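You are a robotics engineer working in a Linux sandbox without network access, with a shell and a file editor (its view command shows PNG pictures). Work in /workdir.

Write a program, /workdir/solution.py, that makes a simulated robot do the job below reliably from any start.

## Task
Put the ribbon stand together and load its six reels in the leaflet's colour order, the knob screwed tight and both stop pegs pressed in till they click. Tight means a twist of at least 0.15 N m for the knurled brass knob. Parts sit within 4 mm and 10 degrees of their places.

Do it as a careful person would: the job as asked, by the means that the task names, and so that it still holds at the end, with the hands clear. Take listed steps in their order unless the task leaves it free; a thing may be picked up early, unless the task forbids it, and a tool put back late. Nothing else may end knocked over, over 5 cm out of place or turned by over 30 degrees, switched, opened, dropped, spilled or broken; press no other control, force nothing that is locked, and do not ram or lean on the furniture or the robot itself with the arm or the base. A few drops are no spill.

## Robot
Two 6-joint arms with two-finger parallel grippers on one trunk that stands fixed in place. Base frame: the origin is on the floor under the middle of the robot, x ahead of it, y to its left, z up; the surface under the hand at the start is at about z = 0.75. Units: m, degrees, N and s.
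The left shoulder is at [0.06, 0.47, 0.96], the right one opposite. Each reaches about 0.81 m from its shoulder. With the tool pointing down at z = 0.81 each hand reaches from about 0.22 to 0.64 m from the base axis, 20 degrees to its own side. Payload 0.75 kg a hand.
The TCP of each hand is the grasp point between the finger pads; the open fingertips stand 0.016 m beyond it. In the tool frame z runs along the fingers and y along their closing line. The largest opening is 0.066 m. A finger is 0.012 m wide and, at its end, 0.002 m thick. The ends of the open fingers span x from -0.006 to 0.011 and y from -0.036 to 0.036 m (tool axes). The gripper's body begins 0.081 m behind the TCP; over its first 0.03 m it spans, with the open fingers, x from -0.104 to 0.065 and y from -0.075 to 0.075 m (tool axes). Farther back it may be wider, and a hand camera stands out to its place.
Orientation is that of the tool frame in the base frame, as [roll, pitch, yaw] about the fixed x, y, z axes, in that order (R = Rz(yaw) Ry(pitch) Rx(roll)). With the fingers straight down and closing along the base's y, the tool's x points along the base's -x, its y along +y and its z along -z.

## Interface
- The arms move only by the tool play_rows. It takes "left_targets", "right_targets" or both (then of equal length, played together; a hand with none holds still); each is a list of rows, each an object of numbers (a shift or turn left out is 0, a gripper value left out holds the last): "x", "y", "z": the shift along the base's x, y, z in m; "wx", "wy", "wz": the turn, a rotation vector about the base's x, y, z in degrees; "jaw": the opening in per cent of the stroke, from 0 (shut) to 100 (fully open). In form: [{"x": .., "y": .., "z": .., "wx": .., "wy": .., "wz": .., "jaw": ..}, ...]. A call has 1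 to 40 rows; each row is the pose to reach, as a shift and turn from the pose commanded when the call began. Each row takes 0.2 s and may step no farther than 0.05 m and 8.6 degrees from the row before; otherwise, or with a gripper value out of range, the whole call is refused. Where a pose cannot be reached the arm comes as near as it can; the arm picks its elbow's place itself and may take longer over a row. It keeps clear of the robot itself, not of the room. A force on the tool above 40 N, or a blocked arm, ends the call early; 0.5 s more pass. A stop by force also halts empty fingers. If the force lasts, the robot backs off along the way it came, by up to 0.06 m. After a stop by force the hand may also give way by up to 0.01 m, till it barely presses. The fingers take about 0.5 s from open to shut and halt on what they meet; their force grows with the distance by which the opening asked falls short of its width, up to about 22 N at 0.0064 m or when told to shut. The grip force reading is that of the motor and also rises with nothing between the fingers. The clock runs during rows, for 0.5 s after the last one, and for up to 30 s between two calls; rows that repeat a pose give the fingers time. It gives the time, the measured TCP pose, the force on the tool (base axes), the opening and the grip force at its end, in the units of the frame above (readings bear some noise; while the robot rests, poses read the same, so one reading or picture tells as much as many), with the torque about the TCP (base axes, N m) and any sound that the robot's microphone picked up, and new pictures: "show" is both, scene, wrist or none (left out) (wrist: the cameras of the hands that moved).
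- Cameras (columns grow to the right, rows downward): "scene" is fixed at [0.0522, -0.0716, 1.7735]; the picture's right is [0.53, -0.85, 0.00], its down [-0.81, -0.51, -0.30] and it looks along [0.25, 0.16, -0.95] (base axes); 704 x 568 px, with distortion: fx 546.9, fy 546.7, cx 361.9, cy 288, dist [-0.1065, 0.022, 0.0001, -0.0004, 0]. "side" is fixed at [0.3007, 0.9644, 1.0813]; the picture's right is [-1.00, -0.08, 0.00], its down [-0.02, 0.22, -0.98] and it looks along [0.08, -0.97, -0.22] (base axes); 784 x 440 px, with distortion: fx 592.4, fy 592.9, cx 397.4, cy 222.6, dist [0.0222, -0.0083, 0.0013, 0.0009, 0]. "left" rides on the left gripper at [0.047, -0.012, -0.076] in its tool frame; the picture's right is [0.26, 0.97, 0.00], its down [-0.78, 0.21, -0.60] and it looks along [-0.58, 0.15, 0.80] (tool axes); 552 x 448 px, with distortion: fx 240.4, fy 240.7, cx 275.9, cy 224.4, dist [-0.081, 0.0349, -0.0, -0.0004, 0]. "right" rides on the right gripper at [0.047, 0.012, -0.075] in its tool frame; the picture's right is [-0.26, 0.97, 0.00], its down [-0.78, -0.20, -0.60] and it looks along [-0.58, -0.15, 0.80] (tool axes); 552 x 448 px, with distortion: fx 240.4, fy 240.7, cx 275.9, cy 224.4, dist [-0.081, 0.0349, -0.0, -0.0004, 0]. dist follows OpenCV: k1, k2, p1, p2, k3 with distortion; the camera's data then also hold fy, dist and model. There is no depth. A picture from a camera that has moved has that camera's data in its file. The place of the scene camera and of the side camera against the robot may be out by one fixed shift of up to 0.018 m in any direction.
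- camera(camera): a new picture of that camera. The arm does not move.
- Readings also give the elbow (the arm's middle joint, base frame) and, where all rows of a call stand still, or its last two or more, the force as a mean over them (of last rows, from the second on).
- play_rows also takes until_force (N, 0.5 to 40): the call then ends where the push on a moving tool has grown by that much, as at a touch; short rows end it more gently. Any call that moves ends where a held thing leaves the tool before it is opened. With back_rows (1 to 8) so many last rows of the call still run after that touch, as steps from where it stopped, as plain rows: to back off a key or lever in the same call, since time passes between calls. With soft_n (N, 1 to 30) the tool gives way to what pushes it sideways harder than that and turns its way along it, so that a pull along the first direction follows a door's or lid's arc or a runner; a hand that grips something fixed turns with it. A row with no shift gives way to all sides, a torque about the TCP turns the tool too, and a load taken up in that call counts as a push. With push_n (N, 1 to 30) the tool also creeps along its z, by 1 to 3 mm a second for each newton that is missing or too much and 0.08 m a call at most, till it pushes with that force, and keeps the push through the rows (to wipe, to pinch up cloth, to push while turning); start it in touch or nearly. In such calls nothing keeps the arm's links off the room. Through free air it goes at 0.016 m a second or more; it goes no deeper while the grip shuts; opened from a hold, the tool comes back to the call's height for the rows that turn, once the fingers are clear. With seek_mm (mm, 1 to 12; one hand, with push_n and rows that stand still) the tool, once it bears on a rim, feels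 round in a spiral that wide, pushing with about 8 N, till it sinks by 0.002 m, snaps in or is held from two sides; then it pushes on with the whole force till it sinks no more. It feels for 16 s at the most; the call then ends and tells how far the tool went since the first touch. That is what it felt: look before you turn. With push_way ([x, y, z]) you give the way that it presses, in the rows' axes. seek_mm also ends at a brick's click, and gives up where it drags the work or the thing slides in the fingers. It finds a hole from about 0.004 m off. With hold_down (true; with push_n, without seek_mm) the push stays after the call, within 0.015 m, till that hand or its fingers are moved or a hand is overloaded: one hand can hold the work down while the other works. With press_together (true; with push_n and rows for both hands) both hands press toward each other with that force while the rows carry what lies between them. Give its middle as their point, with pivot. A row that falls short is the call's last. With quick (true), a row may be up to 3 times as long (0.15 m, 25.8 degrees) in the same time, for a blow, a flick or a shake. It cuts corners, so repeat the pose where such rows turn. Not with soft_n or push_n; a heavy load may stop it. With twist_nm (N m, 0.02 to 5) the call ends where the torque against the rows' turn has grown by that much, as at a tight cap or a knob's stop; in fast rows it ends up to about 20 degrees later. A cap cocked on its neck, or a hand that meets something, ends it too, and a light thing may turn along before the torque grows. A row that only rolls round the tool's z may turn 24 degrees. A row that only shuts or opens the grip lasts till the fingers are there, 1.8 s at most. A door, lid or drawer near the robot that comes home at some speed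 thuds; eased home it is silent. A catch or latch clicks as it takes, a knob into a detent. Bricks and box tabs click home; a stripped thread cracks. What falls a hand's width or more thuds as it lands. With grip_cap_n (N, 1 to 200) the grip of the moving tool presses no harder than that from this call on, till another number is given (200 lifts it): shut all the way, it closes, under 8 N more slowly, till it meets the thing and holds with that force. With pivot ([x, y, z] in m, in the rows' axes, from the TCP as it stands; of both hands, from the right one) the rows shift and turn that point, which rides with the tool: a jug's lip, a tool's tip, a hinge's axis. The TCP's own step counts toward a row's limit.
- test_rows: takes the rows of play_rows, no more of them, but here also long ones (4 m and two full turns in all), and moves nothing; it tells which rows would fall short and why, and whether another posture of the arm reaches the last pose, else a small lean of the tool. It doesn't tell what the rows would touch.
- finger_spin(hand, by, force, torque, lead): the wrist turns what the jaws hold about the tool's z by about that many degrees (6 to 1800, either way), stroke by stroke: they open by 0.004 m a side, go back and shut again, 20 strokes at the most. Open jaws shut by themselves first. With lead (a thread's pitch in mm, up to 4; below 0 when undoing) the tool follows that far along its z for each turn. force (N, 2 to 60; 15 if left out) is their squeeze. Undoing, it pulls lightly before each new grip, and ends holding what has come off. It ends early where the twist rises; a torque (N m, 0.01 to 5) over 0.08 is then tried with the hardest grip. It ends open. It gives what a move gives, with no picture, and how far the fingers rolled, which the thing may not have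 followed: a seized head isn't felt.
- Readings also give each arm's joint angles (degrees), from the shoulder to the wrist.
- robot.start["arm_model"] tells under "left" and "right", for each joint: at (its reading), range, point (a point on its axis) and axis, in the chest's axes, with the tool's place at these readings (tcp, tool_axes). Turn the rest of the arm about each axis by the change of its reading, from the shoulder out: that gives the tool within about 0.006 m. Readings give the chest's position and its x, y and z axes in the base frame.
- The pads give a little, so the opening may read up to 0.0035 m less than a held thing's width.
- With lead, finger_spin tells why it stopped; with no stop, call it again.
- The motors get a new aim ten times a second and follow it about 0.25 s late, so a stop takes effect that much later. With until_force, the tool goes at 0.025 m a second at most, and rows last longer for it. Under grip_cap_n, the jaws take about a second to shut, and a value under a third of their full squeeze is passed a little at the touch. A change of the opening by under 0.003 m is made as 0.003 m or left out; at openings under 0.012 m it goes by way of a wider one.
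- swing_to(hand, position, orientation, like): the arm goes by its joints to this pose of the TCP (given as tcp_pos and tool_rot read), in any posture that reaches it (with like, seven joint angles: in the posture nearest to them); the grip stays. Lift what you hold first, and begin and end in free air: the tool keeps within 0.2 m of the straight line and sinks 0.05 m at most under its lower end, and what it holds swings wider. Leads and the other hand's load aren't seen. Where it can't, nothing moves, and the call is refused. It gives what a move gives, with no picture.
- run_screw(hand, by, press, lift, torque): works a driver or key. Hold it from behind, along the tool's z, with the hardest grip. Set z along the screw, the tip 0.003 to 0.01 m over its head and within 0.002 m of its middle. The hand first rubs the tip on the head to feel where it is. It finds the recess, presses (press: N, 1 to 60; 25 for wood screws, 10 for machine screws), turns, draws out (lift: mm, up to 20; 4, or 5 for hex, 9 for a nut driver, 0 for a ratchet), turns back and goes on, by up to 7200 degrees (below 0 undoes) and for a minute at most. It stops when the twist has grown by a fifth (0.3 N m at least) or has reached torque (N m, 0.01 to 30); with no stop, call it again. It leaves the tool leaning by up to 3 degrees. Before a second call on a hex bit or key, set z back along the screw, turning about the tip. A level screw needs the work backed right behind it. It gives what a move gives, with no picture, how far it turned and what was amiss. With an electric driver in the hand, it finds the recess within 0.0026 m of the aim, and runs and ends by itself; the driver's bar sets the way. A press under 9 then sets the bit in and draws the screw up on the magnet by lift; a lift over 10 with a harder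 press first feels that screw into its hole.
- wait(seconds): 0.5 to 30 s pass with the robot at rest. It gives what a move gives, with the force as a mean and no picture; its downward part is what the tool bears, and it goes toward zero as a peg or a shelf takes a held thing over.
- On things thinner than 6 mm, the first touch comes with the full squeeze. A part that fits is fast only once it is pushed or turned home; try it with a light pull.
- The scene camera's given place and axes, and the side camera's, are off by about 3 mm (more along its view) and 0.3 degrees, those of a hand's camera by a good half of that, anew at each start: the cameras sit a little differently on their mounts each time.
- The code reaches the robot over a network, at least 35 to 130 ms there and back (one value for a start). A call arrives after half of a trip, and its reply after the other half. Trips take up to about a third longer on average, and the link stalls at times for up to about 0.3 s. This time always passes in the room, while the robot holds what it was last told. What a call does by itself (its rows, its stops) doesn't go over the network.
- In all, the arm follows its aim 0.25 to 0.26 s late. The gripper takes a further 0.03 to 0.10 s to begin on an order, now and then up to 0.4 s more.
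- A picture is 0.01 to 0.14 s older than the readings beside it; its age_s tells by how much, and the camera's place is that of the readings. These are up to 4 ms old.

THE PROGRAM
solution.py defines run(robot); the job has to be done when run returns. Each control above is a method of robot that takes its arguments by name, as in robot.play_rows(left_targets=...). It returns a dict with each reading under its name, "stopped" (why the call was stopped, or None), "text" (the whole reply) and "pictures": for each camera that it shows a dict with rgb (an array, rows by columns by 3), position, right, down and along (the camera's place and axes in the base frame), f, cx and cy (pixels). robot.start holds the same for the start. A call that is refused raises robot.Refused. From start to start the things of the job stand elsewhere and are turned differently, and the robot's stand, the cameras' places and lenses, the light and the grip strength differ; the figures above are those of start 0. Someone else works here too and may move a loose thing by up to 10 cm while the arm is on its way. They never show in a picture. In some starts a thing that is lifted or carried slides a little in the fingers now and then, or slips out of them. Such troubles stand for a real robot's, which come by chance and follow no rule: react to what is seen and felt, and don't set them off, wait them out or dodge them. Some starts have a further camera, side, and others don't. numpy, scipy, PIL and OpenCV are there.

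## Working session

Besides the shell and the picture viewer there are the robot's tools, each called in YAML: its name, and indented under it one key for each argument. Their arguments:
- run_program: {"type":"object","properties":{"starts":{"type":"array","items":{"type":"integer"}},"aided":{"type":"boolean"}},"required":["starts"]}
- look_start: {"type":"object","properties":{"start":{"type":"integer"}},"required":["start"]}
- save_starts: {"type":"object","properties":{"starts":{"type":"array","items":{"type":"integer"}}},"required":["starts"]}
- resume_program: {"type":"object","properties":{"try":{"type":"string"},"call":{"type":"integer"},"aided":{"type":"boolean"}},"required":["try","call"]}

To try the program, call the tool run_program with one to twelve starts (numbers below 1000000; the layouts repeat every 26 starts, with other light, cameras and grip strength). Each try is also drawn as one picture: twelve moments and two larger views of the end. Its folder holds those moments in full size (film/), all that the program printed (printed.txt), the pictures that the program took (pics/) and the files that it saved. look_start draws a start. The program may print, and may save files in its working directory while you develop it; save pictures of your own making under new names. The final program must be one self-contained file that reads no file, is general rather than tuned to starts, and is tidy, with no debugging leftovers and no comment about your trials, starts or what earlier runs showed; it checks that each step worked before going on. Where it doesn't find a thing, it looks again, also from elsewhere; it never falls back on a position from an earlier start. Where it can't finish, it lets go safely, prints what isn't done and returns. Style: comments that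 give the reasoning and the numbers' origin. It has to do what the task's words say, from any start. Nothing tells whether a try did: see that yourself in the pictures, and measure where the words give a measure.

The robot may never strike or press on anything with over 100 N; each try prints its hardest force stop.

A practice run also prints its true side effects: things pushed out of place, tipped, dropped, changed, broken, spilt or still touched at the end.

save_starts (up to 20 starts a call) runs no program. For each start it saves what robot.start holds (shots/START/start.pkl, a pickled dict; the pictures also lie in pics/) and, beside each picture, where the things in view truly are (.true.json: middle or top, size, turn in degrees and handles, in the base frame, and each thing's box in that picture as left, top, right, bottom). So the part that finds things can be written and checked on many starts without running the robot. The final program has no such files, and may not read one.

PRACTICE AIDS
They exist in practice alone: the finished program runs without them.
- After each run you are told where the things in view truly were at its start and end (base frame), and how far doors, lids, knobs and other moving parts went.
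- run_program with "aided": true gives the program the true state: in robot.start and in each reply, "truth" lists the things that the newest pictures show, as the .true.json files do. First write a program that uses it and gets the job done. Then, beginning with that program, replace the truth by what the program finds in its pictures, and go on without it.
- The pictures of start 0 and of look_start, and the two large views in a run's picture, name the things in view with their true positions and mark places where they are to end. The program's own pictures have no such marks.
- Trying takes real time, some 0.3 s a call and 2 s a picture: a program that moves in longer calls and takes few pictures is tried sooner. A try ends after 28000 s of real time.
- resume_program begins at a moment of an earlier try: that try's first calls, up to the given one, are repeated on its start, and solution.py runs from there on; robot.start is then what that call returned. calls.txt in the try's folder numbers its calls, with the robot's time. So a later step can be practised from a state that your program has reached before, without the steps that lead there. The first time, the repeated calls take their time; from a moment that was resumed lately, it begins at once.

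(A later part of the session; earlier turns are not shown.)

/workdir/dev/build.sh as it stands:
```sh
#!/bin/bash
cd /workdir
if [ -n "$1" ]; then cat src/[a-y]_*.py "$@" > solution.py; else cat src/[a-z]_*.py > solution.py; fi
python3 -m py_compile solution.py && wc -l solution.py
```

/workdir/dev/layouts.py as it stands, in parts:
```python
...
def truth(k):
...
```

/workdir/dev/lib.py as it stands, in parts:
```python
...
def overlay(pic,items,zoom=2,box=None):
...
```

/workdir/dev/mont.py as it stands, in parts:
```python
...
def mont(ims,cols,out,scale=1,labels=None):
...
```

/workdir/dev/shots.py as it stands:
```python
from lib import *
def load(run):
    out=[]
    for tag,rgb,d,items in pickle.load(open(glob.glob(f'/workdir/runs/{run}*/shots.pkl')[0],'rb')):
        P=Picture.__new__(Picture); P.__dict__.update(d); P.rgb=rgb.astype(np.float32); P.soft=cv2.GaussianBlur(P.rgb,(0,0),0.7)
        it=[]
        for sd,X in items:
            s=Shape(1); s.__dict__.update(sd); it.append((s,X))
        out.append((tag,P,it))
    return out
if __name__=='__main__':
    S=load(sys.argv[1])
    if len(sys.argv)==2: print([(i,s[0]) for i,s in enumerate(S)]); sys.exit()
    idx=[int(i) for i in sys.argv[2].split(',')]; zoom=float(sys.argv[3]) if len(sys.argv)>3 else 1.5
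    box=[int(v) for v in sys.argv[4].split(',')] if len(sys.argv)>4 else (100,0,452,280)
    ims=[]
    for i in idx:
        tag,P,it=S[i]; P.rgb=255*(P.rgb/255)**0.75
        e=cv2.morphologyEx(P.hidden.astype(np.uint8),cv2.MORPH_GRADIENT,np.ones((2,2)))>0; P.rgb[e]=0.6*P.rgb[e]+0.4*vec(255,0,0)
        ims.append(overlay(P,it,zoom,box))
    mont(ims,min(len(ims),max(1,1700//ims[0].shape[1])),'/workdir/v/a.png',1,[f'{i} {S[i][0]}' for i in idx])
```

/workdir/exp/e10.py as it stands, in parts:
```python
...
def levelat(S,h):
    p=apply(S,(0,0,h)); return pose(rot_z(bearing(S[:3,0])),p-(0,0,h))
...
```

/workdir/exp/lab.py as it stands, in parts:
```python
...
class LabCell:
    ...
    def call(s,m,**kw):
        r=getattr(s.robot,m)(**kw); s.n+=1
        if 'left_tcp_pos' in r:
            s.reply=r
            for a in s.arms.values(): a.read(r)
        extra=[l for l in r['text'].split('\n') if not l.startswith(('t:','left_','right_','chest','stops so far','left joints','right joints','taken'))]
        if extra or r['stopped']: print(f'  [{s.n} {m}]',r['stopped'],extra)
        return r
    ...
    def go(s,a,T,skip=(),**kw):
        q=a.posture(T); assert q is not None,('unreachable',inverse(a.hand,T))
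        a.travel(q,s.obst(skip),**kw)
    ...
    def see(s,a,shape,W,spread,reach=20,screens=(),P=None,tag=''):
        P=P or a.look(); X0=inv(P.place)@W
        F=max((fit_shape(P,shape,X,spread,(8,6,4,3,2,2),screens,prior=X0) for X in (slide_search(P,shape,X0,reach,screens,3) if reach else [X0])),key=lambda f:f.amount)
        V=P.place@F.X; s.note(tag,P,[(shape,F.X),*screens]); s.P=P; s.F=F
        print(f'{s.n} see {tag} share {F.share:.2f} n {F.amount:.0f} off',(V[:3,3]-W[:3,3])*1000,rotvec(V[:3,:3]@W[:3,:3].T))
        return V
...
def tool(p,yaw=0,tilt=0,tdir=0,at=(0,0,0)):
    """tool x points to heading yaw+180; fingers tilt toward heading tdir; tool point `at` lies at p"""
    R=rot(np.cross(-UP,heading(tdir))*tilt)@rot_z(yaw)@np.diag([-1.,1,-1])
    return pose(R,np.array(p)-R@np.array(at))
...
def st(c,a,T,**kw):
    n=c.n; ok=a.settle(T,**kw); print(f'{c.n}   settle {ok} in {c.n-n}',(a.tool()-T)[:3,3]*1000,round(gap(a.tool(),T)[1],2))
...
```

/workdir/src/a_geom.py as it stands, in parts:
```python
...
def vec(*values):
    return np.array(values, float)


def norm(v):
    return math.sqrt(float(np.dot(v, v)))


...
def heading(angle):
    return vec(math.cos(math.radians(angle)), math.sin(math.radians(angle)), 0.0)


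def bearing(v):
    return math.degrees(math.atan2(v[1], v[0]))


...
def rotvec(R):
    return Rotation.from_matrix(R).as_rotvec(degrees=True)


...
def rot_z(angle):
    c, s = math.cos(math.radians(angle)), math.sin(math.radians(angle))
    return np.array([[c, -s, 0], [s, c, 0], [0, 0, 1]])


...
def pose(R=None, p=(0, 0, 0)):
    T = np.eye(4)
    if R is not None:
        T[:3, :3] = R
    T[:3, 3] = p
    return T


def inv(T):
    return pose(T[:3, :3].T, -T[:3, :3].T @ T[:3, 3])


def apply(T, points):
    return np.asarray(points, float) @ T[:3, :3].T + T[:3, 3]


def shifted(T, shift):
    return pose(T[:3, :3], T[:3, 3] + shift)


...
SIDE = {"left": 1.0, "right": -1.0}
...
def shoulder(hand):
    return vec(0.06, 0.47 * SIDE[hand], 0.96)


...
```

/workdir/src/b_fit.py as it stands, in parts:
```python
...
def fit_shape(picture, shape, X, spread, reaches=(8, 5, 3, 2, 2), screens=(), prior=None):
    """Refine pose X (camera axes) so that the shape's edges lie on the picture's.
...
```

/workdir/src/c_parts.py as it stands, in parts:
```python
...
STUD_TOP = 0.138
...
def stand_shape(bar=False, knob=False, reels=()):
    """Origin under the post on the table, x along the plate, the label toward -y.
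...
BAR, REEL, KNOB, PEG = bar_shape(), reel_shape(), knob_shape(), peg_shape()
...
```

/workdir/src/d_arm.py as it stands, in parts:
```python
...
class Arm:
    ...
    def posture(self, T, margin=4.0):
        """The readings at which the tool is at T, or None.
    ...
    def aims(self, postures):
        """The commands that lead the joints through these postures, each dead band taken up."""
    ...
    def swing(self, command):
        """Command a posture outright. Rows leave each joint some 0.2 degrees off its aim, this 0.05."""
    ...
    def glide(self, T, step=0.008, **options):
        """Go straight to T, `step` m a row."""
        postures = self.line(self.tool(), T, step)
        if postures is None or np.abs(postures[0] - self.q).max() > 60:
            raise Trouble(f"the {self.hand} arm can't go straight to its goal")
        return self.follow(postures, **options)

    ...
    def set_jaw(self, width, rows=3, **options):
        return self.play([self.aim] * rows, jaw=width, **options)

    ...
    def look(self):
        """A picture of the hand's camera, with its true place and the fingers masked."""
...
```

run_program:
  starts: [14]
  aided: true

```text
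start 14: the program crashed; ended at 38 s after 24 calls; force stops 0; side effects: reel bar is still touched; reel bar does not stay where it was left; picture: runs/015_start14/film.png
truly, at the start (base frame, m): ribbon stand base middle [0.413, 0.027, 0.82], turned -88.0 degrees; cross bar middle [0.23, 0.034, 0.758], turned -104.0 degrees; purple ribbon reel middle [0.305, 0.281, 0.762], turned 25.0 degrees; blue ribbon reel middle [0.445, 0.207, 0.762], turned -152.0 degrees; green ribbon reel middle [0.23, -0.153, 0.762], turned -104.0 degrees; yellow ribbon reel middle [0.466, 0.378, 0.762], turned 157.0 degrees; pink ribbon reel middle [0.367, -0.175, 0.762], turned -165.0 degrees; red ribbon reel middle [0.347, -0.263, 0.762], turned -92.0 degrees; knurled brass knob middle [0.253, 0.41, 0.758], turned 137.0 degrees; stop peg middle [0.293, -0.182, 0.756], turned 142.0 degrees; stop peg middle [0.436, -0.111, 0.756], turned -9.0 degrees; peg block middle [0.3, -0.025, 0.758], turned -90.0 degrees; ribbon stand leaflet middle [0.616, -0.042, 0.883], turned -96.0 degrees; spacer strip middle [0.32, -0.4, 0.754], turned -88.0 degrees; purple album page middle [0.495, -0.39, 0.77], turned -89.0 degrees; spacer strip middle [0.32, -0.453, 0.754], turned -91.0 degrees
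truly, at the end (base frame, m): ribbon stand base middle [0.413, 0.027, 0.82], turned -88.0 degrees; cross bar middle [0.412, 0.025, 0.916], turned -88.0 degrees; purple ribbon reel middle [0.305, 0.281, 0.762], turned 25.0 degrees; blue ribbon reel middle [0.445, 0.207, 0.762], turned -152.0 degrees; green ribbon reel middle [0.23, -0.153, 0.762], turned -104.0 degrees; yellow ribbon reel middle [0.466, 0.378, 0.762], turned 157.0 degrees; pink ribbon reel middle [0.367, -0.175, 0.762], turned -165.0 degrees; red ribbon reel middle [0.347, -0.263, 0.762], turned -92.0 degrees; knurled brass knob middle [0.253, 0.41, 0.758], turned 137.0 degrees; stop peg middle [0.293, -0.182, 0.756], turned 142.0 degrees; stop peg middle [0.436, -0.111, 0.756], turned -9.0 degrees; peg block middle [0.3, -0.025, 0.758], turned -90.0 degrees; ribbon stand leaflet middle [0.616, -0.042, 0.883], turned -96.0 degrees; spacer strip middle [0.32, -0.559, 0.754], turned -92.0 degrees; spacer strip middle [0.32, -0.506, 0.754], turned -89.0 degrees; album back board middle [0.32, -0.7, 0.788], turned -90.0 degrees
3 see cal share 0.71 n 309 off [-0.92 -0.24  1.61] [ 1.51 -1.21 -5.27]
5 see cal share 0.83 n 205 off [ 5.88  2.05 -6.96] [ 0.88 -0.64  0.77]
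8 see cal share 0.75 n 326 off [-2.98 -1.06  1.96] [-0.13  0.53 -0.24]
left offset [-0.12 -0.03 -0.02  0.03  0.25  5.66] res [-0.07  1.04  0.68  1.09  1.05  0.45  0.83 -1.22 -0.96  0.91 -0.69 -0.09 -0.62 -0.14  0.9   0.07  1.1  -0.19 -0.04 -0.01 -0.01  0.01  0.08  1.89] mount [ 3.83 -1.46 -2.01]
9 see stand share 0.78 n 336 off [-1.13 -0.33  1.78] [-0.01  0.47 -0.07]
12 see bar share 0.99 n 213 off [ 1.31  1.09 -0.33] [-0.63 -0.11 -0.21]
17   settle True in 5 [-0.13  0.5   0.13] 0.17
18 see bar share 0.97 n 212 off [0.08 0.07 0.71] [ 0.18 -0.37  0.02]
down [ 4.43 -0.61 16.53]
w 0.0191 32.0
22 see held share 0.96 n 175 off [ 2.69 -1.88  0.79] [-0.23 -0.61 -0.06]
H [ 3.94  0.21 15.83] [  0.18 179.9   -1.44]
Traceback (most recent call last):
  File "solution.py", line 968, in run
    try: job(c,c.arms['left'],c.arms['right'])
         ~~~^^^^^^^^^^^^^^^^^^^^^^^^^^^^^^^^^^
  File "solution.py", line 989, in job
    st(c,L,goal(h,y),tip=H[:3,3],within=0.001 if y else 0.0004)
    ~~^^^^^^^^^^^^^^^^^^^^^^^^^^^^^^^^^^^^^^^^^^^^^^^^^^^^^^^^^
  File "solution.py", line 965, in st
    n=c.n; ok=a.settle(T,**kw); print(f'{c.n}   settle {ok} in {c.n-n}',(a.tool()-T)[:3,3]*1000,round(gap(a.tool(),T)[1],2))
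              ~~~~~~~~^^^^^^^^
  File "solution.py", line 787, in settle
    raise Trouble(f"the {self.hand} arm can't reach its goal")
<run_path>.Trouble: the left arm can't reach its goal
```

```bash
cd /workdir && cat > dev/a_tmp.py <<'EOF'
from layouts import *
for k in range(26):
    W=truth(k); s=f'{k:2d} '
    for n in ('stand','bar','knob','peg1','peg2','block','red','green','blue','pink','purple','yellow'):
        if n not in W: s+=f' {n[:4]}:   ?  '; continue
        d=[norm((W[n][:3,3]-shoulder(h))[:2]) for h in SIDE]
        s+=f' {n[:4]}:'+'/'.join(f'{v*100:2.0f}' for v in d)
    print(s)
EOF
python3 dev/a_tmp.py
```

```text
 0  stan:56/73 bar:46/57 knob:61/48 peg1:45/69 peg2:78/45 bloc:53/57 red:85/63 gree:64/57 blue:29/86 pink:66/39 purp:31/74 yell:41/84
 1  stan:71/69 bar:56/56 knob:75/59 peg1:82/58 peg2:62/74 bloc:63/59 red:86/66 gree:70/52 blue:55/69 pink:82/50 purp:54/80 yell:62/98
 2  stan:67/71 bar:43/63 knob:55/81 peg1:58/67 peg2:90/60 bloc:60/56 red:73/38 gree:74/49 blue:30/84 pink:81/61 purp:46/94 yell:44/84
 3  stan:54/69 bar:56/43 knob:69/43 peg1:36/73 peg2:42/64 bloc:55/51 red:81/39 gree:73/32 blue:38/79 pink:66/56 purp:30/73 yell:43/89
 4  stan:60/61 bar:47/55 knob:58/82 peg1:62/72 peg2:83/59 bloc:62/49 red:81/39 gree:80/51 blue:54/89 pink:75/33 purp:74/63 yell:52/76
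 5  stan:54/66 bar:49/51 knob:35/73 peg1:38/93 peg2:59/47 bloc:51/55 red:71/57 gree:68/35 blue:40/85 pink:69/49 purp:22/80 yell:49/93
 6  stan:67/75 bar:46/67 knob:65/49 peg1:58/71 peg2:71/58 bloc:59/63 red:82/58 gree:74/46 blue:50/76 pink:66/55 purp:39/86 yell:59/101
 7  stan:60/66 bar:49/57 knob:75/44 peg1:66/37 peg2:48/53 bloc:62/49 red:86/50 gree:76/35 blue:51/81 pink:77/54 purp:44/77 yell:29/79
 8  stan:54/67 bar:39/61 knob:45/63 peg1:73/49 peg2:52/59 bloc:51/55 red:67/43 gree:67/55 blue:35/92 pink:58/42 purp:33/80 yell:45/83
 9  stan:61/62 bar:61/43 knob:76/61 peg1:60/47 peg2:56/51 bloc:62/49 red:80/54 gree:78/28 blue:42/79 pink:75/40 purp:45/64 yell:51/84
10  stan:55/80 bar:37/75 knob:64/69 peg1:64/46 peg2:85/62 bloc:52/64 red:76/65 gree:70/50 blue:33/93 pink:63/59 purp:56/51 yell:52/98
11  stan:64/64 bar:55/47 knob:43/70 peg1:46/64 peg2:77/30 bloc:62/49 red:74/49 gree:81/36 blue:34/69 pink:85/48 purp:48/77 yell:53/57
12  stan:69/66 bar:43/63 knob:75/33 peg1:79/54 peg2:79/48 bloc:60/56 red:88/58 gree:69/47 blue:55/79 pink:45/73 purp:49/86 yell:31/86
13  stan:52/71 bar:44/59 knob:65/53 peg1:24/86 peg2:64/73 bloc:53/57 red:72/44 gree:69/57 blue:46/102 pink:66/39 purp:30/80 yell:50/90
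14  stan:57/61 bar:47/53 knob:20/90 peg1:69/37 peg2:69/52 bloc:55/51 red:79/35 gree:65/36 blue:47/78 pink:71/43 purp:31/79 yell:42/94
15  stan:63/59 bar:54/50 knob:52/71 peg1:47/68 peg2:75/52 bloc:62/49 red:84/51 gree:75/38 blue:33/78 pink:71/33 purp:46/87 yell:47/78
16  stan:61/68 bar:45/56 knob:46/75 peg1:48/66 peg2:46/63 bloc:57/53 red:69/48 gree:73/36 blue:31/88 pink:74/57 purp:40/74 yell:49/86
17  stan:66/65 bar:59/59 knob:46/81 peg1:52/87 peg2:57/77 bloc:53/57 red:80/57 gree:71/42 blue:45/72 pink:57/47 purp:36/80 yell:42/87
18  stan:69/65 bar:57/48 knob:59/55 peg1:90/33 peg2:72/55 bloc:69/48 red:94/57 gree:78/32 blue:63/75 pink:80/42 purp:47/69 yell:58/84
19  stan:62/75 bar:51/93 knob:41/64 peg1:76/64 peg2:48/67 bloc:56/60 red:70/55 gree:65/42 blue:30/86 pink:51/56 purp:44/87 yell:32/77
20  stan:48/95 bar:57/47 knob:73/44 peg1:69/68 peg2:68/58 bloc:53/57 red:78/57 gree:60/64 blue:31/86 pink:65/52 purp:52/76 yell:44/70
21  stan:57/70 bar:40/66 knob:41/77 peg1:46/89 peg2:63/86 bloc:52/64 red:80/63 gree:61/46 blue:31/98 pink:69/56 purp:54/101 yell:37/90
22  stan:66/63 bar:57/48 knob:49/71 peg1:58/76 peg2:77/34 bloc:62/49 red:72/43 gree:85/49 blue:37/78 pink:82/39 purp:26/81 yell:48/84
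23  stan:53/67 bar:39/61 knob:64/53 peg1:57/47 peg2:68/31 bloc:51/55 red:75/49 gree:69/59 blue:28/91 pink:63/40 purp:37/70 yell:31/80
24  stan:51/80 bar:51/51 knob:54/64 peg1:61/64 peg2:68/53 bloc:53/57 red:76/58 gree:65/47 blue:50/103 pink:69/66 purp:46/67 yell:29/87
25  stan:65/65 bar:36/65 knob:41/79 peg1:82/56 peg2:68/43 bloc:53/57 red:74/50 gree:55/47 blue:43/70 pink:63/50 purp:30/84 yell:49/85
```

```bash
cd /workdir && cat > exp/e11.py <<'EOF'
_bar=job
def job(c,L,R):
    if c.robot.start.get('t',1)==0: _bar(c,L,R)
    S=c.W['stand']; sh=stand_shape(True)
    K=c.W['knob']; K=pose(None,K[:3,3]); at=(0.001,0,0.011)
    out=bearing(K[:3,3]-shoulder('left'))
    c.go(L,tool(K[:3,3]+(0,0,0.04),out,at=at),jaw=0.045)
    for h in (0.015,0.0):
        K=c.see(L,KNOB,K,vec(1,1,.1,.01,.01,.002),tag='knob'); st(c,L,tool(K[:3,3]+(0,0,h),out,at=at))
    K=c.see(L,KNOB,K,vec(1,1,.1,.01,.01,.002),tag='knob'); print('before',(inv(L.tool())@K)[:3,3]*1000)
    L.set_jaw(0,4); print('w',L.width,L.grip); H=inv(L.tool())@K
    L.glide(shifted(L.tool(),(0,0,0.04)))
    K=c.see(L,KNOB,L.tool()@H,vec(2,2,.1,.003,.003,.002),tag='held'); H=inv(L.tool())@K; print('H',H[:3,3]*1000,rotvec(H[:3,:3]))
    L.glide(shifted(L.tool(),(0,0,0.14)),0.02)
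    yaw=bearing(S[:3,3]-shoulder('left'))
    goal=lambda h,b=0:tool(apply(S,(0,0,STUD_TOP+0.008+h))-b*heading(yaw+90),yaw,at=H[:3,3])
    c.go(L,goal(0.02),skip=['knob'])
    for h,b in ((0.012,0.025),(0.012,-0.025),(0.004,0),(0.004,0)):
        st(c,L,goal(h,b),tip=H[:3,3],within=0.001 if b else 0.0004)
        P=L.look(); K=c.see(L,KNOB,L.tool()@H,vec(2,2,.1,.002,.002,.002),0,P=P,tag='held'); H=inv(L.tool())@K
        S2=c.see(L,sh,S,vec(.5,.5,3,.01,.01,.005),10,[(KNOB,c.F.X)],P,tag='stand'); print('  top',apply(S2,(0,0,.135))*1000,'rel',(inv(S2)@K)[:3,3]*1000,'H',H[:3,3]*1000)
        if b: S=levelat(S2,.13)
    for h in (0.0,-0.003,-0.006):
        L.swing(L.aims([L.posture(goal(h))])[0]); print(c.n,'lag',(L.tool()-goal(h))[:3,3]*1000,c.reply['left_ft_force'])
        P=L.look(); K=c.see(L,KNOB,L.tool()@H,vec(2,2,.1,.002,.002,.002),0,P=P,tag='held')
        S2=c.see(L,sh,S,vec(.5,.5,3,.01,.01,.005),10,[(KNOB,c.F.X)],P,tag='stand'); print('  rel',(inv(S2)@K)[:3,3]*1000)
    c.W['stand']=S; c.W['knob']=K; print('KNOB ON',c.n)
    for k in range(3):
        print(L.q); r=c.call('finger_spin',hand='left',by=720,lead=1.0); print(L.q,L.width)
        P=L.look(); K=c.see(L,KNOB,K,vec(2,2,.1,.002,.002,.004),5,P=P,tag='held')
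        S2=c.see(L,sh,S,vec(.5,.5,3,.01,.01,.005),10,[(KNOB,c.F.X)],P,tag='stand'); print('  rel',(inv(S2)@K)[:3,3]*1000,'tool',(inv(S2)@L.tool())[:3,3]*1000)
EOF
dev/build.sh exp/lab.py exp/e10.py exp/e11.py
```

```text
1030 solution.py
```

run_program:
  starts: [24]
  aided: true

```text
start 24: the program ran to its end; ended at 316 s after 101 calls; force stops 0; side effects: reel bar is still touched; picture: runs/016_start24/film.png
truly, at the start (base frame, m): ribbon stand base middle [0.498, 0.205, 0.82], turned 81.0 degrees; cross bar middle [0.264, 0.002, 0.758], turned -93.0 degrees; purple ribbon reel middle [0.366, 0.127, 0.762], turned -115.0 degrees; blue ribbon reel middle [0.56, 0.431, 0.762], turned -168.0 degrees; green ribbon reel middle [0.366, -0.107, 0.762], turned 96.0 degrees; yellow ribbon reel middle [0.328, 0.359, 0.762], turned 79.0 degrees; pink ribbon reel middle [0.545, -0.023, 0.762], turned -25.0 degrees; red ribbon reel middle [0.528, -0.123, 0.762], turned 174.0 degrees; knurled brass knob middle [0.413, 0.062, 0.758], turned -6.0 degrees; stop peg middle [0.47, 0.021, 0.756], turned 102.0 degrees; stop peg middle [0.438, -0.095, 0.756], turned 15.0 degrees; peg block middle [0.35, 0.025, 0.758], turned -90.0 degrees; spacer strip middle [0.37, -0.35, 0.754], turned -88.0 degrees; purple album page middle [0.545, -0.34, 0.77], turned -89.0 degrees; spacer strip middle [0.37, -0.403, 0.754], turned -91.0 degrees; spacer strip middle [0.37, -0.456, 0.754], turned -89.0 degrees
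truly, at the end (base frame, m): ribbon stand base middle [0.496, 0.208, 0.82], turned 79.0 degrees; cross bar middle [0.496, 0.208, 0.874], turned -103.0 degrees; purple ribbon reel middle [0.366, 0.127, 0.762], turned -115.0 degrees; blue ribbon reel middle [0.56, 0.431, 0.762], turned -168.0 degrees; green ribbon reel middle [0.366, -0.107, 0.762], turned 96.0 degrees; yellow ribbon reel middle [0.328, 0.359, 0.762], turned 79.0 degrees; pink ribbon reel middle [0.545, -0.023, 0.762], turned -25.0 degrees; red ribbon reel middle [0.528, -0.123, 0.762], turned 174.0 degrees; knurled brass knob middle [0.496, 0.208, 0.893], turned -35.0 degrees; stop peg middle [0.47, 0.021, 0.756], turned 102.0 degrees; stop peg middle [0.438, -0.095, 0.756], turned 15.0 degrees; ribbon stand leaflet middle [0.705, 0.155, 0.883], turned -89.0 degrees; peg block middle [0.35, 0.025, 0.758], turned -90.0 degrees; album back board middle [0.37, -0.65, 0.788], turned -90.0 degrees; spacer strip middle [0.37, -0.509, 0.754], turned -92.0 degrees; spacer strip middle [0.37, -0.456, 0.754], turned -89.0 degrees
 [-0.13  0.01  0.11] [0.23 0.06 0.  ]
76 see stand share 0.73 n 313 off [3.13 0.05 1.27] [ 0.24 -0.66  1.78]
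  top [497.28 204.62 887.38] rel [ 23.08  -8.62 156.88] H [ 0.82 -0.08 10.89]
81   settle True in 5 [-0.03 -0.32 -0.26] 0.35
82 see held share 1.00 n 44 off [-0.05  0.06  0.15] [0.24 0.01 0.  ]
82 see stand share 0.68 n 251 off [ 0.34  0.9  -0.36] [ 0.18 -0.06 -0.01]
  top [497.54 205.13 887.03] rel [ -0.56   0.44 150.7 ] H [ 0.89 -0.06 10.75]
88   settle True in 6 [-0.15 -0.1   0.15] 0.3
89 see held share 1.00 n 44 off [ 0.09 -0.   -0.11] [-0.22 -0.01 -0.  ]
89 see stand share 0.69 n 253 off [ 0.21  1.05 -0.51] [ 0.22 -0.02 -0.01]
  top [497.5  205.18 886.88] rel [ -0.74   0.38 151.02] H [ 0.82 -0.01 10.86]
90 lag [ 0.43  1.12 -0.27] [-3.7, 1.8, 2.6]
91 see held share 1.00 n 44 off [-0.05  0.01  0.08] [-0.14  0.19  0.  ]
91 see stand share 0.67 n 234 off [ 0.37  0.98 -0.68] [ 0.08 -0.11 -0.15]
  rel [  0.49   0.28 146.5 ]
92 lag [ 0.33  0.45 -0.29] [-2.9, 1.9, -1.1]
93 see held share 1.00 n 44 off [ 0.07 -0.02 -0.07] [-0.36 -0.17 -0.  ]
93 see stand share 0.79 n 284 off [-0.36  1.75 -1.81] [-2.03  0.46 -1.67]
  rel [ -6.63  -0.22 143.74]
94 lag [0.64 0.18 1.98] [6.6, -3.5, 13.4]
95 see held share 1.00 n 44 off [ 0.06 -0.05 -0.05] [ 0.16 -0.12 -0.  ]
95 see stand share 0.81 n 291 off [-0.27  2.08 -2.03] [-2.28  0.72 -1.69]
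  rel [ -7.44   0.03 143.68]
KNOB ON 95
[32.36 34.46 68.66 -2.97 76.14  2.6 ]
  [96 finger_spin] None ['fingers rolled: 270.0', 'strokes: 4']
[  32.23   35.64   64.86   -3.02   79.51 -146.78] 0.066
97 see held share 0.94 n 66 off [ 0.64  0.27 -0.46] [0.3  0.67 0.01]
97 see stand share 0.73 n 333 off [ 0.53  1.24 -0.37] [ 0.28  0.39 -0.67]
  rel [  0.1    0.37 141.74] tool [ -0.4   -3.28 162.12]
[  32.22   35.35   65.34   -3.06   79.28 -146.74]
  [98 finger_spin] None ['fingers rolled: 256.0', 'strokes: 5']
[  32.46   35.6    66.34   -3.43   78.97 -146.12] 0.0542
99 see held share 0.95 n 71 off [-0.91  0.91 -0.68] [-0.47 -0.06  0.  ]
99 see stand share 0.72 n 325 off [-0.71  2.3  -1.28] [ 0.28  0.45 -2.65]
  rel [ -0.01   0.18 141.98] tool [ -0.06   0.22 155.87]
[  32.45   35.3    66.83   -3.45   78.75 -146.06]
  [100 finger_spin] None ['fingers rolled: 252.0', 'strokes: 6']
[  32.58   36.17   67.96   -3.77   76.48 -174.83] 0.066
101 see held share 0.91 n 74 off [-0.89  1.18 -0.24] [-0.62  0.21  0.  ]
101 see stand share 0.61 n 308 off [-0.2   3.25 -1.62] [-0.22 -1.33 -3.64]
  rel [ -0.59  -2.96 142.04] tool [ -1.43  -5.16 142.72]
```

```bash
cd /workdir && head -75 runs/016_start24/printed.txt | cut -c1-170; tail -12 runs/016_start24/calls.txt | cut -c1-200; python3 dev/shots.py 016
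```

```text
3 see cal share 0.96 n 334 off [4.17 3.27 1.97] [ 1.44 -1.33  0.23]
5 see cal share 0.88 n 237 off [-1.03  0.59 -1.5 ] [0.3  0.34 0.4 ]
8 see cal share 0.90 n 275 off [ 1.09 -1.05 -0.12] [ 0.14  0.34 -0.05]
left offset [-1.11  0.19 -0.23  2.8   0.57 -2.54] res [-0.19  0.06  0.3   0.53 -0.03  0.06 -0.14 -0.14  0.27  0.38  0.25  0.47  0.42 -0.31  0.07  0.27  0.82 -0.07 -0.37  
9 see stand share 0.89 n 274 off [ 0.86 -0.55  0.12] [ 0.13  0.37 -0.02]
12 see bar share 0.98 n 209 off [-0.35 -0.14 -2.31] [-0.07 -0.04  0.1 ]
17   settle True in 5 [0.05 0.47 0.51] 0.19
18 see bar share 0.96 n 209 off [-0.02  0.15 -0.04] [ 0.14 -0.28  0.  ]
down [ 5.16 -2.35 14.83]
w 0.0192 31.3
22 see held share 0.97 n 176 off [ 3.21 -0.49  0.81] [-0.02 -0.13 -0.11]
H [ 5.38 -0.05 13.75] [  -0.1  -179.61    0.11]
27   settle True in 3 [-0.25  0.17  0.18] 0.27
28 see held share 0.94 n 171 off [ 0.03 -0.27 -0.53] [-0.14  0.5  -0.02]
28 see stand share 0.97 n 199 off [-2.77  1.72  1.27] [-0.07  0.2  -0.02]
  top [497.4  206.02 886.38] rel [ -1.35  20.34 156.48] [ 0.63  0.23 -0.25] H [ 5.13  0.03 14.28]
31   settle True in 3 [ 0.08  0.31 -0.74] 0.19
32 see held share 0.91 n 165 off [-0.02  0.17  0.38] [ 0.12 -0.34  0.02]
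32 see stand share 0.90 n 123 off [-0.8  -0.54 -2.19] [0.4  0.12 0.03]
  top [496.86 204.54 884.19] rel [  2.17 -21.4  160.07] [-0.52  0.4   0.07] H [ 5.3  -0.02 13.9 ]
35   settle True in 3 [0.17 0.02 0.17] 0.29
36 see held share 0.94 n 170 off [-0.   -0.05 -0.2 ] [-0.11 -0.03 -0.  ]
36 see stand share 0.93 n 162 off [0.15 1.44 1.68] [ 0.35  0.29 -0.02]
  top [497.68 205.18 885.86] rel [ -0.34   1.32 148.31] [-0.27  0.27  0.23] H [ 5.25 -0.01 14.1 ]
38   settle True in 2 [-0.22 -0.11 -0.19] 0.24
39 see held share 0.94 n 170 off [-0.    0.01 -0.  ] [-0.01 -0.08  0.  ]
39 see stand share 0.93 n 159 off [0.13 1.17 1.77] [0.35 0.17 0.  ]
  top [497.37 204.92 885.96] rel [ -0.47   1.62 148.29] [-0.24  0.5   0.19] H [ 5.26 -0.01 14.11]
40 lag [ 0.85  1.07 -3.35] [2.4, -1.2, 3.6]
41 see held share 0.95 n 173 off [-0.01 -0.11 -0.15] [-0.06 -0.01 -0.01]
41 see stand share 0.98 n 173 off [0.03 1.29 1.75] [0.45 0.35 0.02]
  rel [  0.92   1.15 136.9 ] [-0.41  0.21 -0.18]
42 lag [ 0.81  1.45 -1.56] [3.6, -2.1, 8.1]
43 see held share 0.88 n 161 off [ 0.01 -0.14 -0.28] [-0.26 -0.93 -0.01]
43 see stand share 0.93 n 198 off [0.14 1.22 1.7 ] [0.26 0.36 0.  ]
  rel [  0.64   1.   126.69] [-1.81  0.26  0.1 ]
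44 lag [ 1.86 -0.1   2.75] [-6.1, 2.2, 6.5]
45 see held share 0.85 n 155 off [-0.01 -0.09 -0.22] [-0.17 -0.48 -0.01]
45 see stand share 0.93 n 206 off [0.12 1.21 1.29] [ 0.15  0.23 -0.01]
  rel [ -0.82  -0.57 120.79] [-1.21  0.44  0.05]
46 lag [1.68 0.02 6.66] [6.5, -5.5, 17.2]
47 see held share 0.86 n 156 off [-0.01 -0.08 -0.17] [-0.16 -0.65 -0.01]
47 see stand share 0.92 n 186 off [0.33 1.31 1.24] [ 0.19  0.16 -0.04]
  rel [ -0.74  -0.52 120.87] [-1.64  0.59  0.06]
51 see done share 0.93 n 413 off [-0.13  1.41  1.7 ] [ 0.14  0.53 -0.07]
BAR DONE 51
53 see knob share 1.00 n 57 off [-1.28 -0.24 -1.2 ] [-0.   -0.28  0.  ]
58   settle True in 5 [-0.24  0.39  0.31] 0.18
59 see knob share 0.99 n 67 off [ 0.04  0.02 -0.04] [0.22 0.26 0.  ]
62   settle True in 3 [0.2  0.06 0.15] 0.12
63 see knob share 0.98 n 75 off [ 0.14  0.44 -0.05] [0.2 0.1 0. ]
before [ 0.85  0.17 10.96]
w 0.0214 30.2
66 see held share 1.00 n 44 off [ 0.28 -0.2   0.14] [-0.17  0.23  0.  ]
H [ 0.8  -0.01 10.87] [ -74.74 -163.38   -0.02]
71   settle True in 3 [-0.12  0.26 -0.48] 0.28
72 see held share 0.98 n 43 off [ 0.08 -0.06 -0.14] [ 0.25 -0.38 -0.  ]
72 see stand share 0.69 n 290 off [ 0.41 -0.62  0.24] [-0.05 -1.15  0.55]
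  top [495.65 205.15 886.12] rel [-21.82   7.33 157.5 ] H [ 0.7  -0.02 11.01]
75   settle True in 3 [ 0.25  0.03 -0.44] 0.23
76 see held share 0.99 n 43 off [-0.13  0.01  0.11] [0.23 0.06 0.  ]
76 see stand share 0.73 n 313 off [3.13 0.05 1.27] [ 0.24 -0.66  1.78]
  top [497.28 204.62 887.38] rel [ 23.08  -8.62 156.88] H [ 0.82 -0.08 10.89]
81   settle True in 5 [-0.03 -0.32 -0.26] 0.35
82 see held share 1.00 n 44 off [-0.05  0.06  0.15] [0.24 0.01 0.  ]
82 see stand share 0.68 n 251 off [ 0.34  0.9  -0.36] [ 0.18 -0.06 -0.01]
  top [497.54 205.13 887.03] rel [ -0.56   0.44 150.7 ] H [ 0.89 -0.06 10.75]
88   settle True in 6 [-0.15 -0.1   0.15] 0.3
89 see held share 1.00 n 44 off [ 0.09 -0.   -0.11] [-0.22 -0.01 -0.  ]
89 see stand share 0.69 n 253 off [ 0.21  1.05 -0.51] [ 0.22 -0.02 -0.01]
  top [497.5  205.18 886.88] rel [ -0.74   0.38 151.02] H [ 0.82 -0.01 10.86]
90 lag [ 0.43  1.12 -0.27] [-3.7, 1.8, 2.6]
91 see held share 1.00 n 44 off [-0.05  0.01  0.08] [-0.14  0.19  0.  ]
91 see stand share 0.67 n 234 off [ 0.37  0.98 -0.68] [ 0.08 -0.11 -0.15]
  rel [  0.49   0.28 146.5 ]
90 95.9 s swing_to
91 96.0 s camera
92 96.8 s swing_to
93 96.9 s camera
94 97.7 s swing_to
95 97.8 s camera
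96 162.1 s finger_spin
97 162.1 s camera
98 227.7 s finger_spin
99 227.7 s camera
100 316.3 s finger_spin
101 316.3 s camera
[(0, 'cal'), (1, 'cal'), (2, 'cal'), (3, 'stand'), (4, 'bar'), (5, 'bar'), (6, 'held'), (7, 'held'), (8, 'stand'), (9, 'held'), (10, 'stand'), (11, 'held'), (12, 'stand'), (13, 'held'), (14, 'stand'), (15, 'held'), (16, 'stand'), (17, 'held'), (18, 'stand'), (19, 'held'), (20, 'stand'), (21, 'held'), (22, 'stand'), (23, 'done'), (24, 'knob'), (25, 'knob'), (26, 'knob'), (27, 'held'), (28, 'held'), (29, 'stand'), (30, 'held'), (31, 'stand'), (32, 'held'), (33, 'stand'), (34, 'held'), (35, 'stand'), (36, 'held'), (37, 'stand'), (38, 'held'), (39, 'stand'), (40, 'held'), (41, 'stand'), (42, 'held'), (43, 'stand'), (44, 'held'), (45, 'stand'), (46, 'held'), (47, 'stand')]
```

View /workdir/runs/016_start24/film.png

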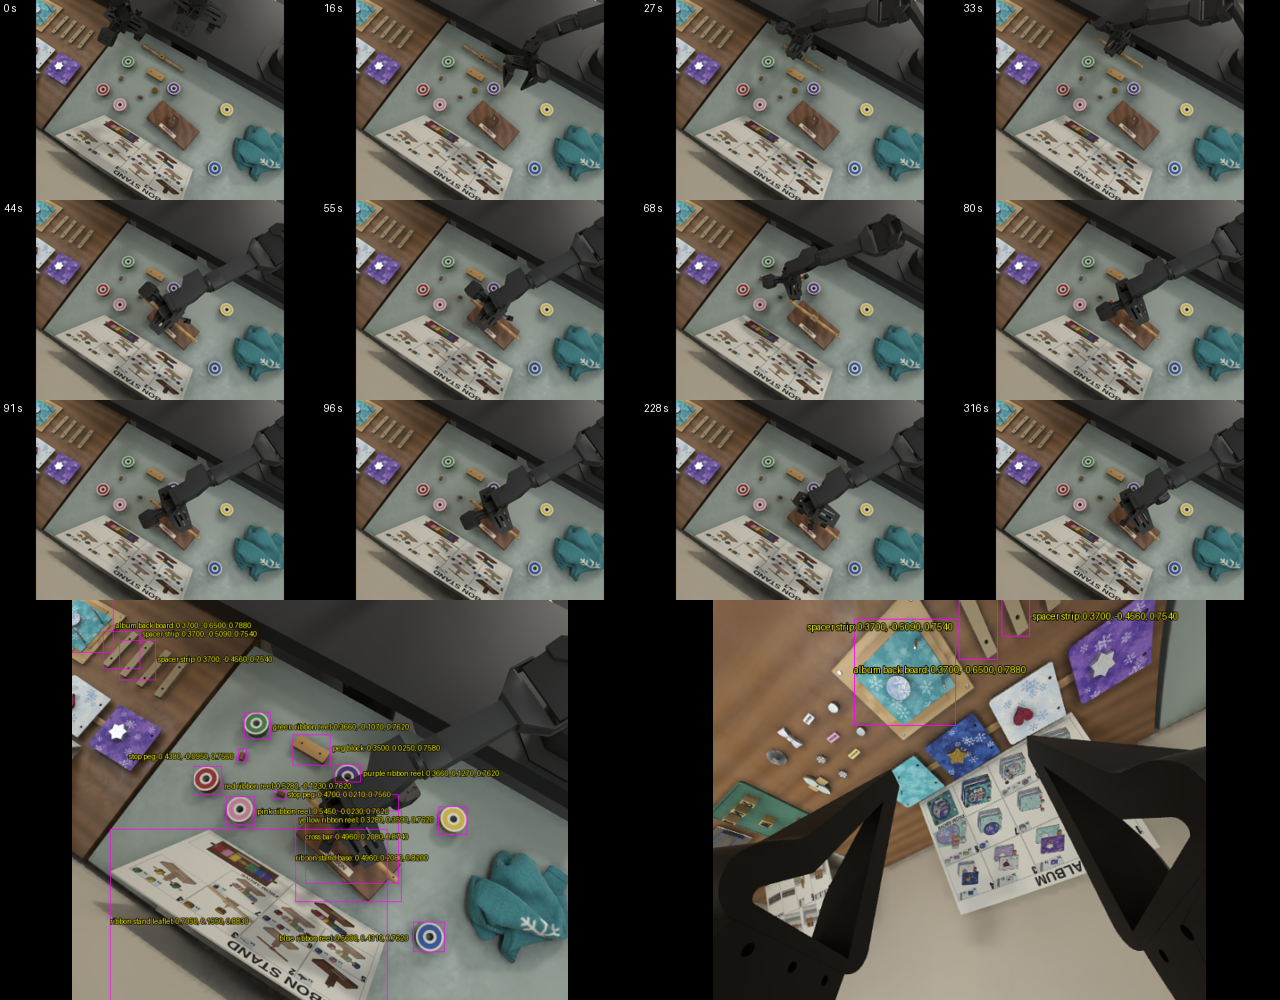

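```bash
cd /workdir && python3 dev/shots.py 016 16,20,22,23,29,31,39,43,47 1.55 100,0,452,280
```

```text
(no output)
```

View /workdir/v/a.png

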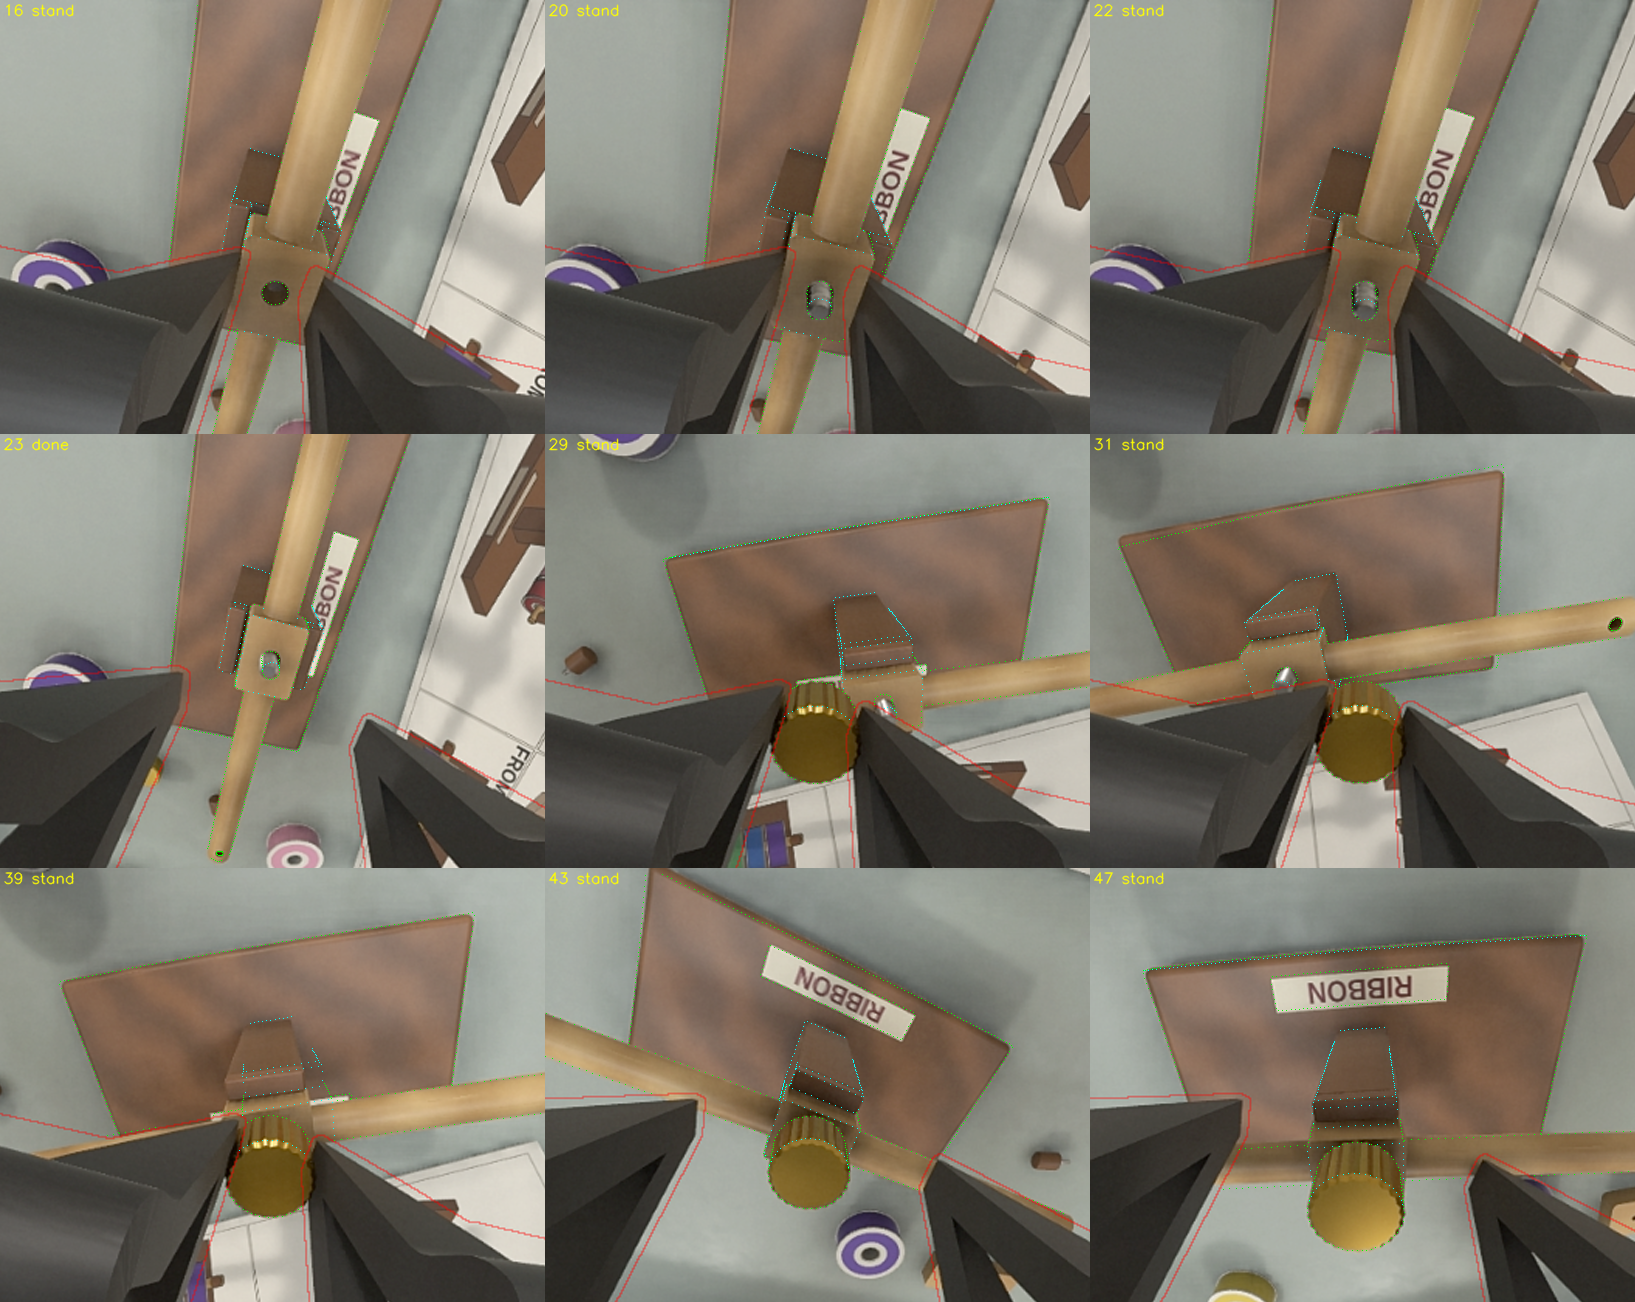

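```bash
cd /workdir && cat > dev/a_tmp.py <<'EOF'
from shots import *
S=load('016'); ims=[]
for i in (23,29,31,33,39,43,45,47):
    tag,P,it=S[i]; X=it[0][1]; sh=stand_shape()
    W=P.place@X; X=inv(P.place)@pose(rot_z(bearing(W[:3,0])),W[:3,3])
    B=X@pose(None,(0,0,.12)); scr=it[1:] if i<40 else [(KNOB,X@pose(None,(0,0,.142)))]
    for k in range(2):
        F=fit_shape(P,sh,X,vec(.5,.5,3,.01,.01,.005),(6,4,3,2),scr+[(BAR,B)])
        G=fit_shape(P,BAR,B,vec(5,5,3,.003,.003,.005),(8,6,4,3,2),scr+[(sh,F.X)]); B=G.X
    r=inv(F.X)@B; print(i,round(F.share,2),round(G.share,2),r[:3,3]*1000,rotvec(r[:3,:3]))
    ims.append(overlay(P,[(sh,F.X),(BAR,B)]+scr,1.5,(0,0,552,300)))
mont(ims[1:5],2,'v/a.png',1)
EOF
python3 dev/a_tmp.py
```

```text
23 0.98 0.98 [  0.1026  -0.6183 120.2244] [-0.5136  0.4997 -0.0615]
29 0.87 0.92 [  1.2377  -1.8289 117.1846] [-1.9417 -1.9746  2.7463]
31 0.92 0.86 [  0.6855  -0.1264 118.7217] [-2.4    -1.3996  2.2483]
33 0.98 0.96 [  0.1238  -0.7441 118.8846] [-0.9745 -1.5396  2.3601]
39 0.97 0.97 [  0.1746  -1.0375 118.5533] [-1.4801 -1.7156  2.3928]
43 0.75 0.91 [  0.2119  -1.7043 120.9411] [ 1.6664 -0.3181  0.9284]
45 0.68 0.88 [  0.3377  -1.9503 121.3652] [ 0.766  -0.0662 -0.0758]
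47 0.74 0.66 [ -0.5295   2.0068 117.9977] [3.3285 2.009  0.2251]
```

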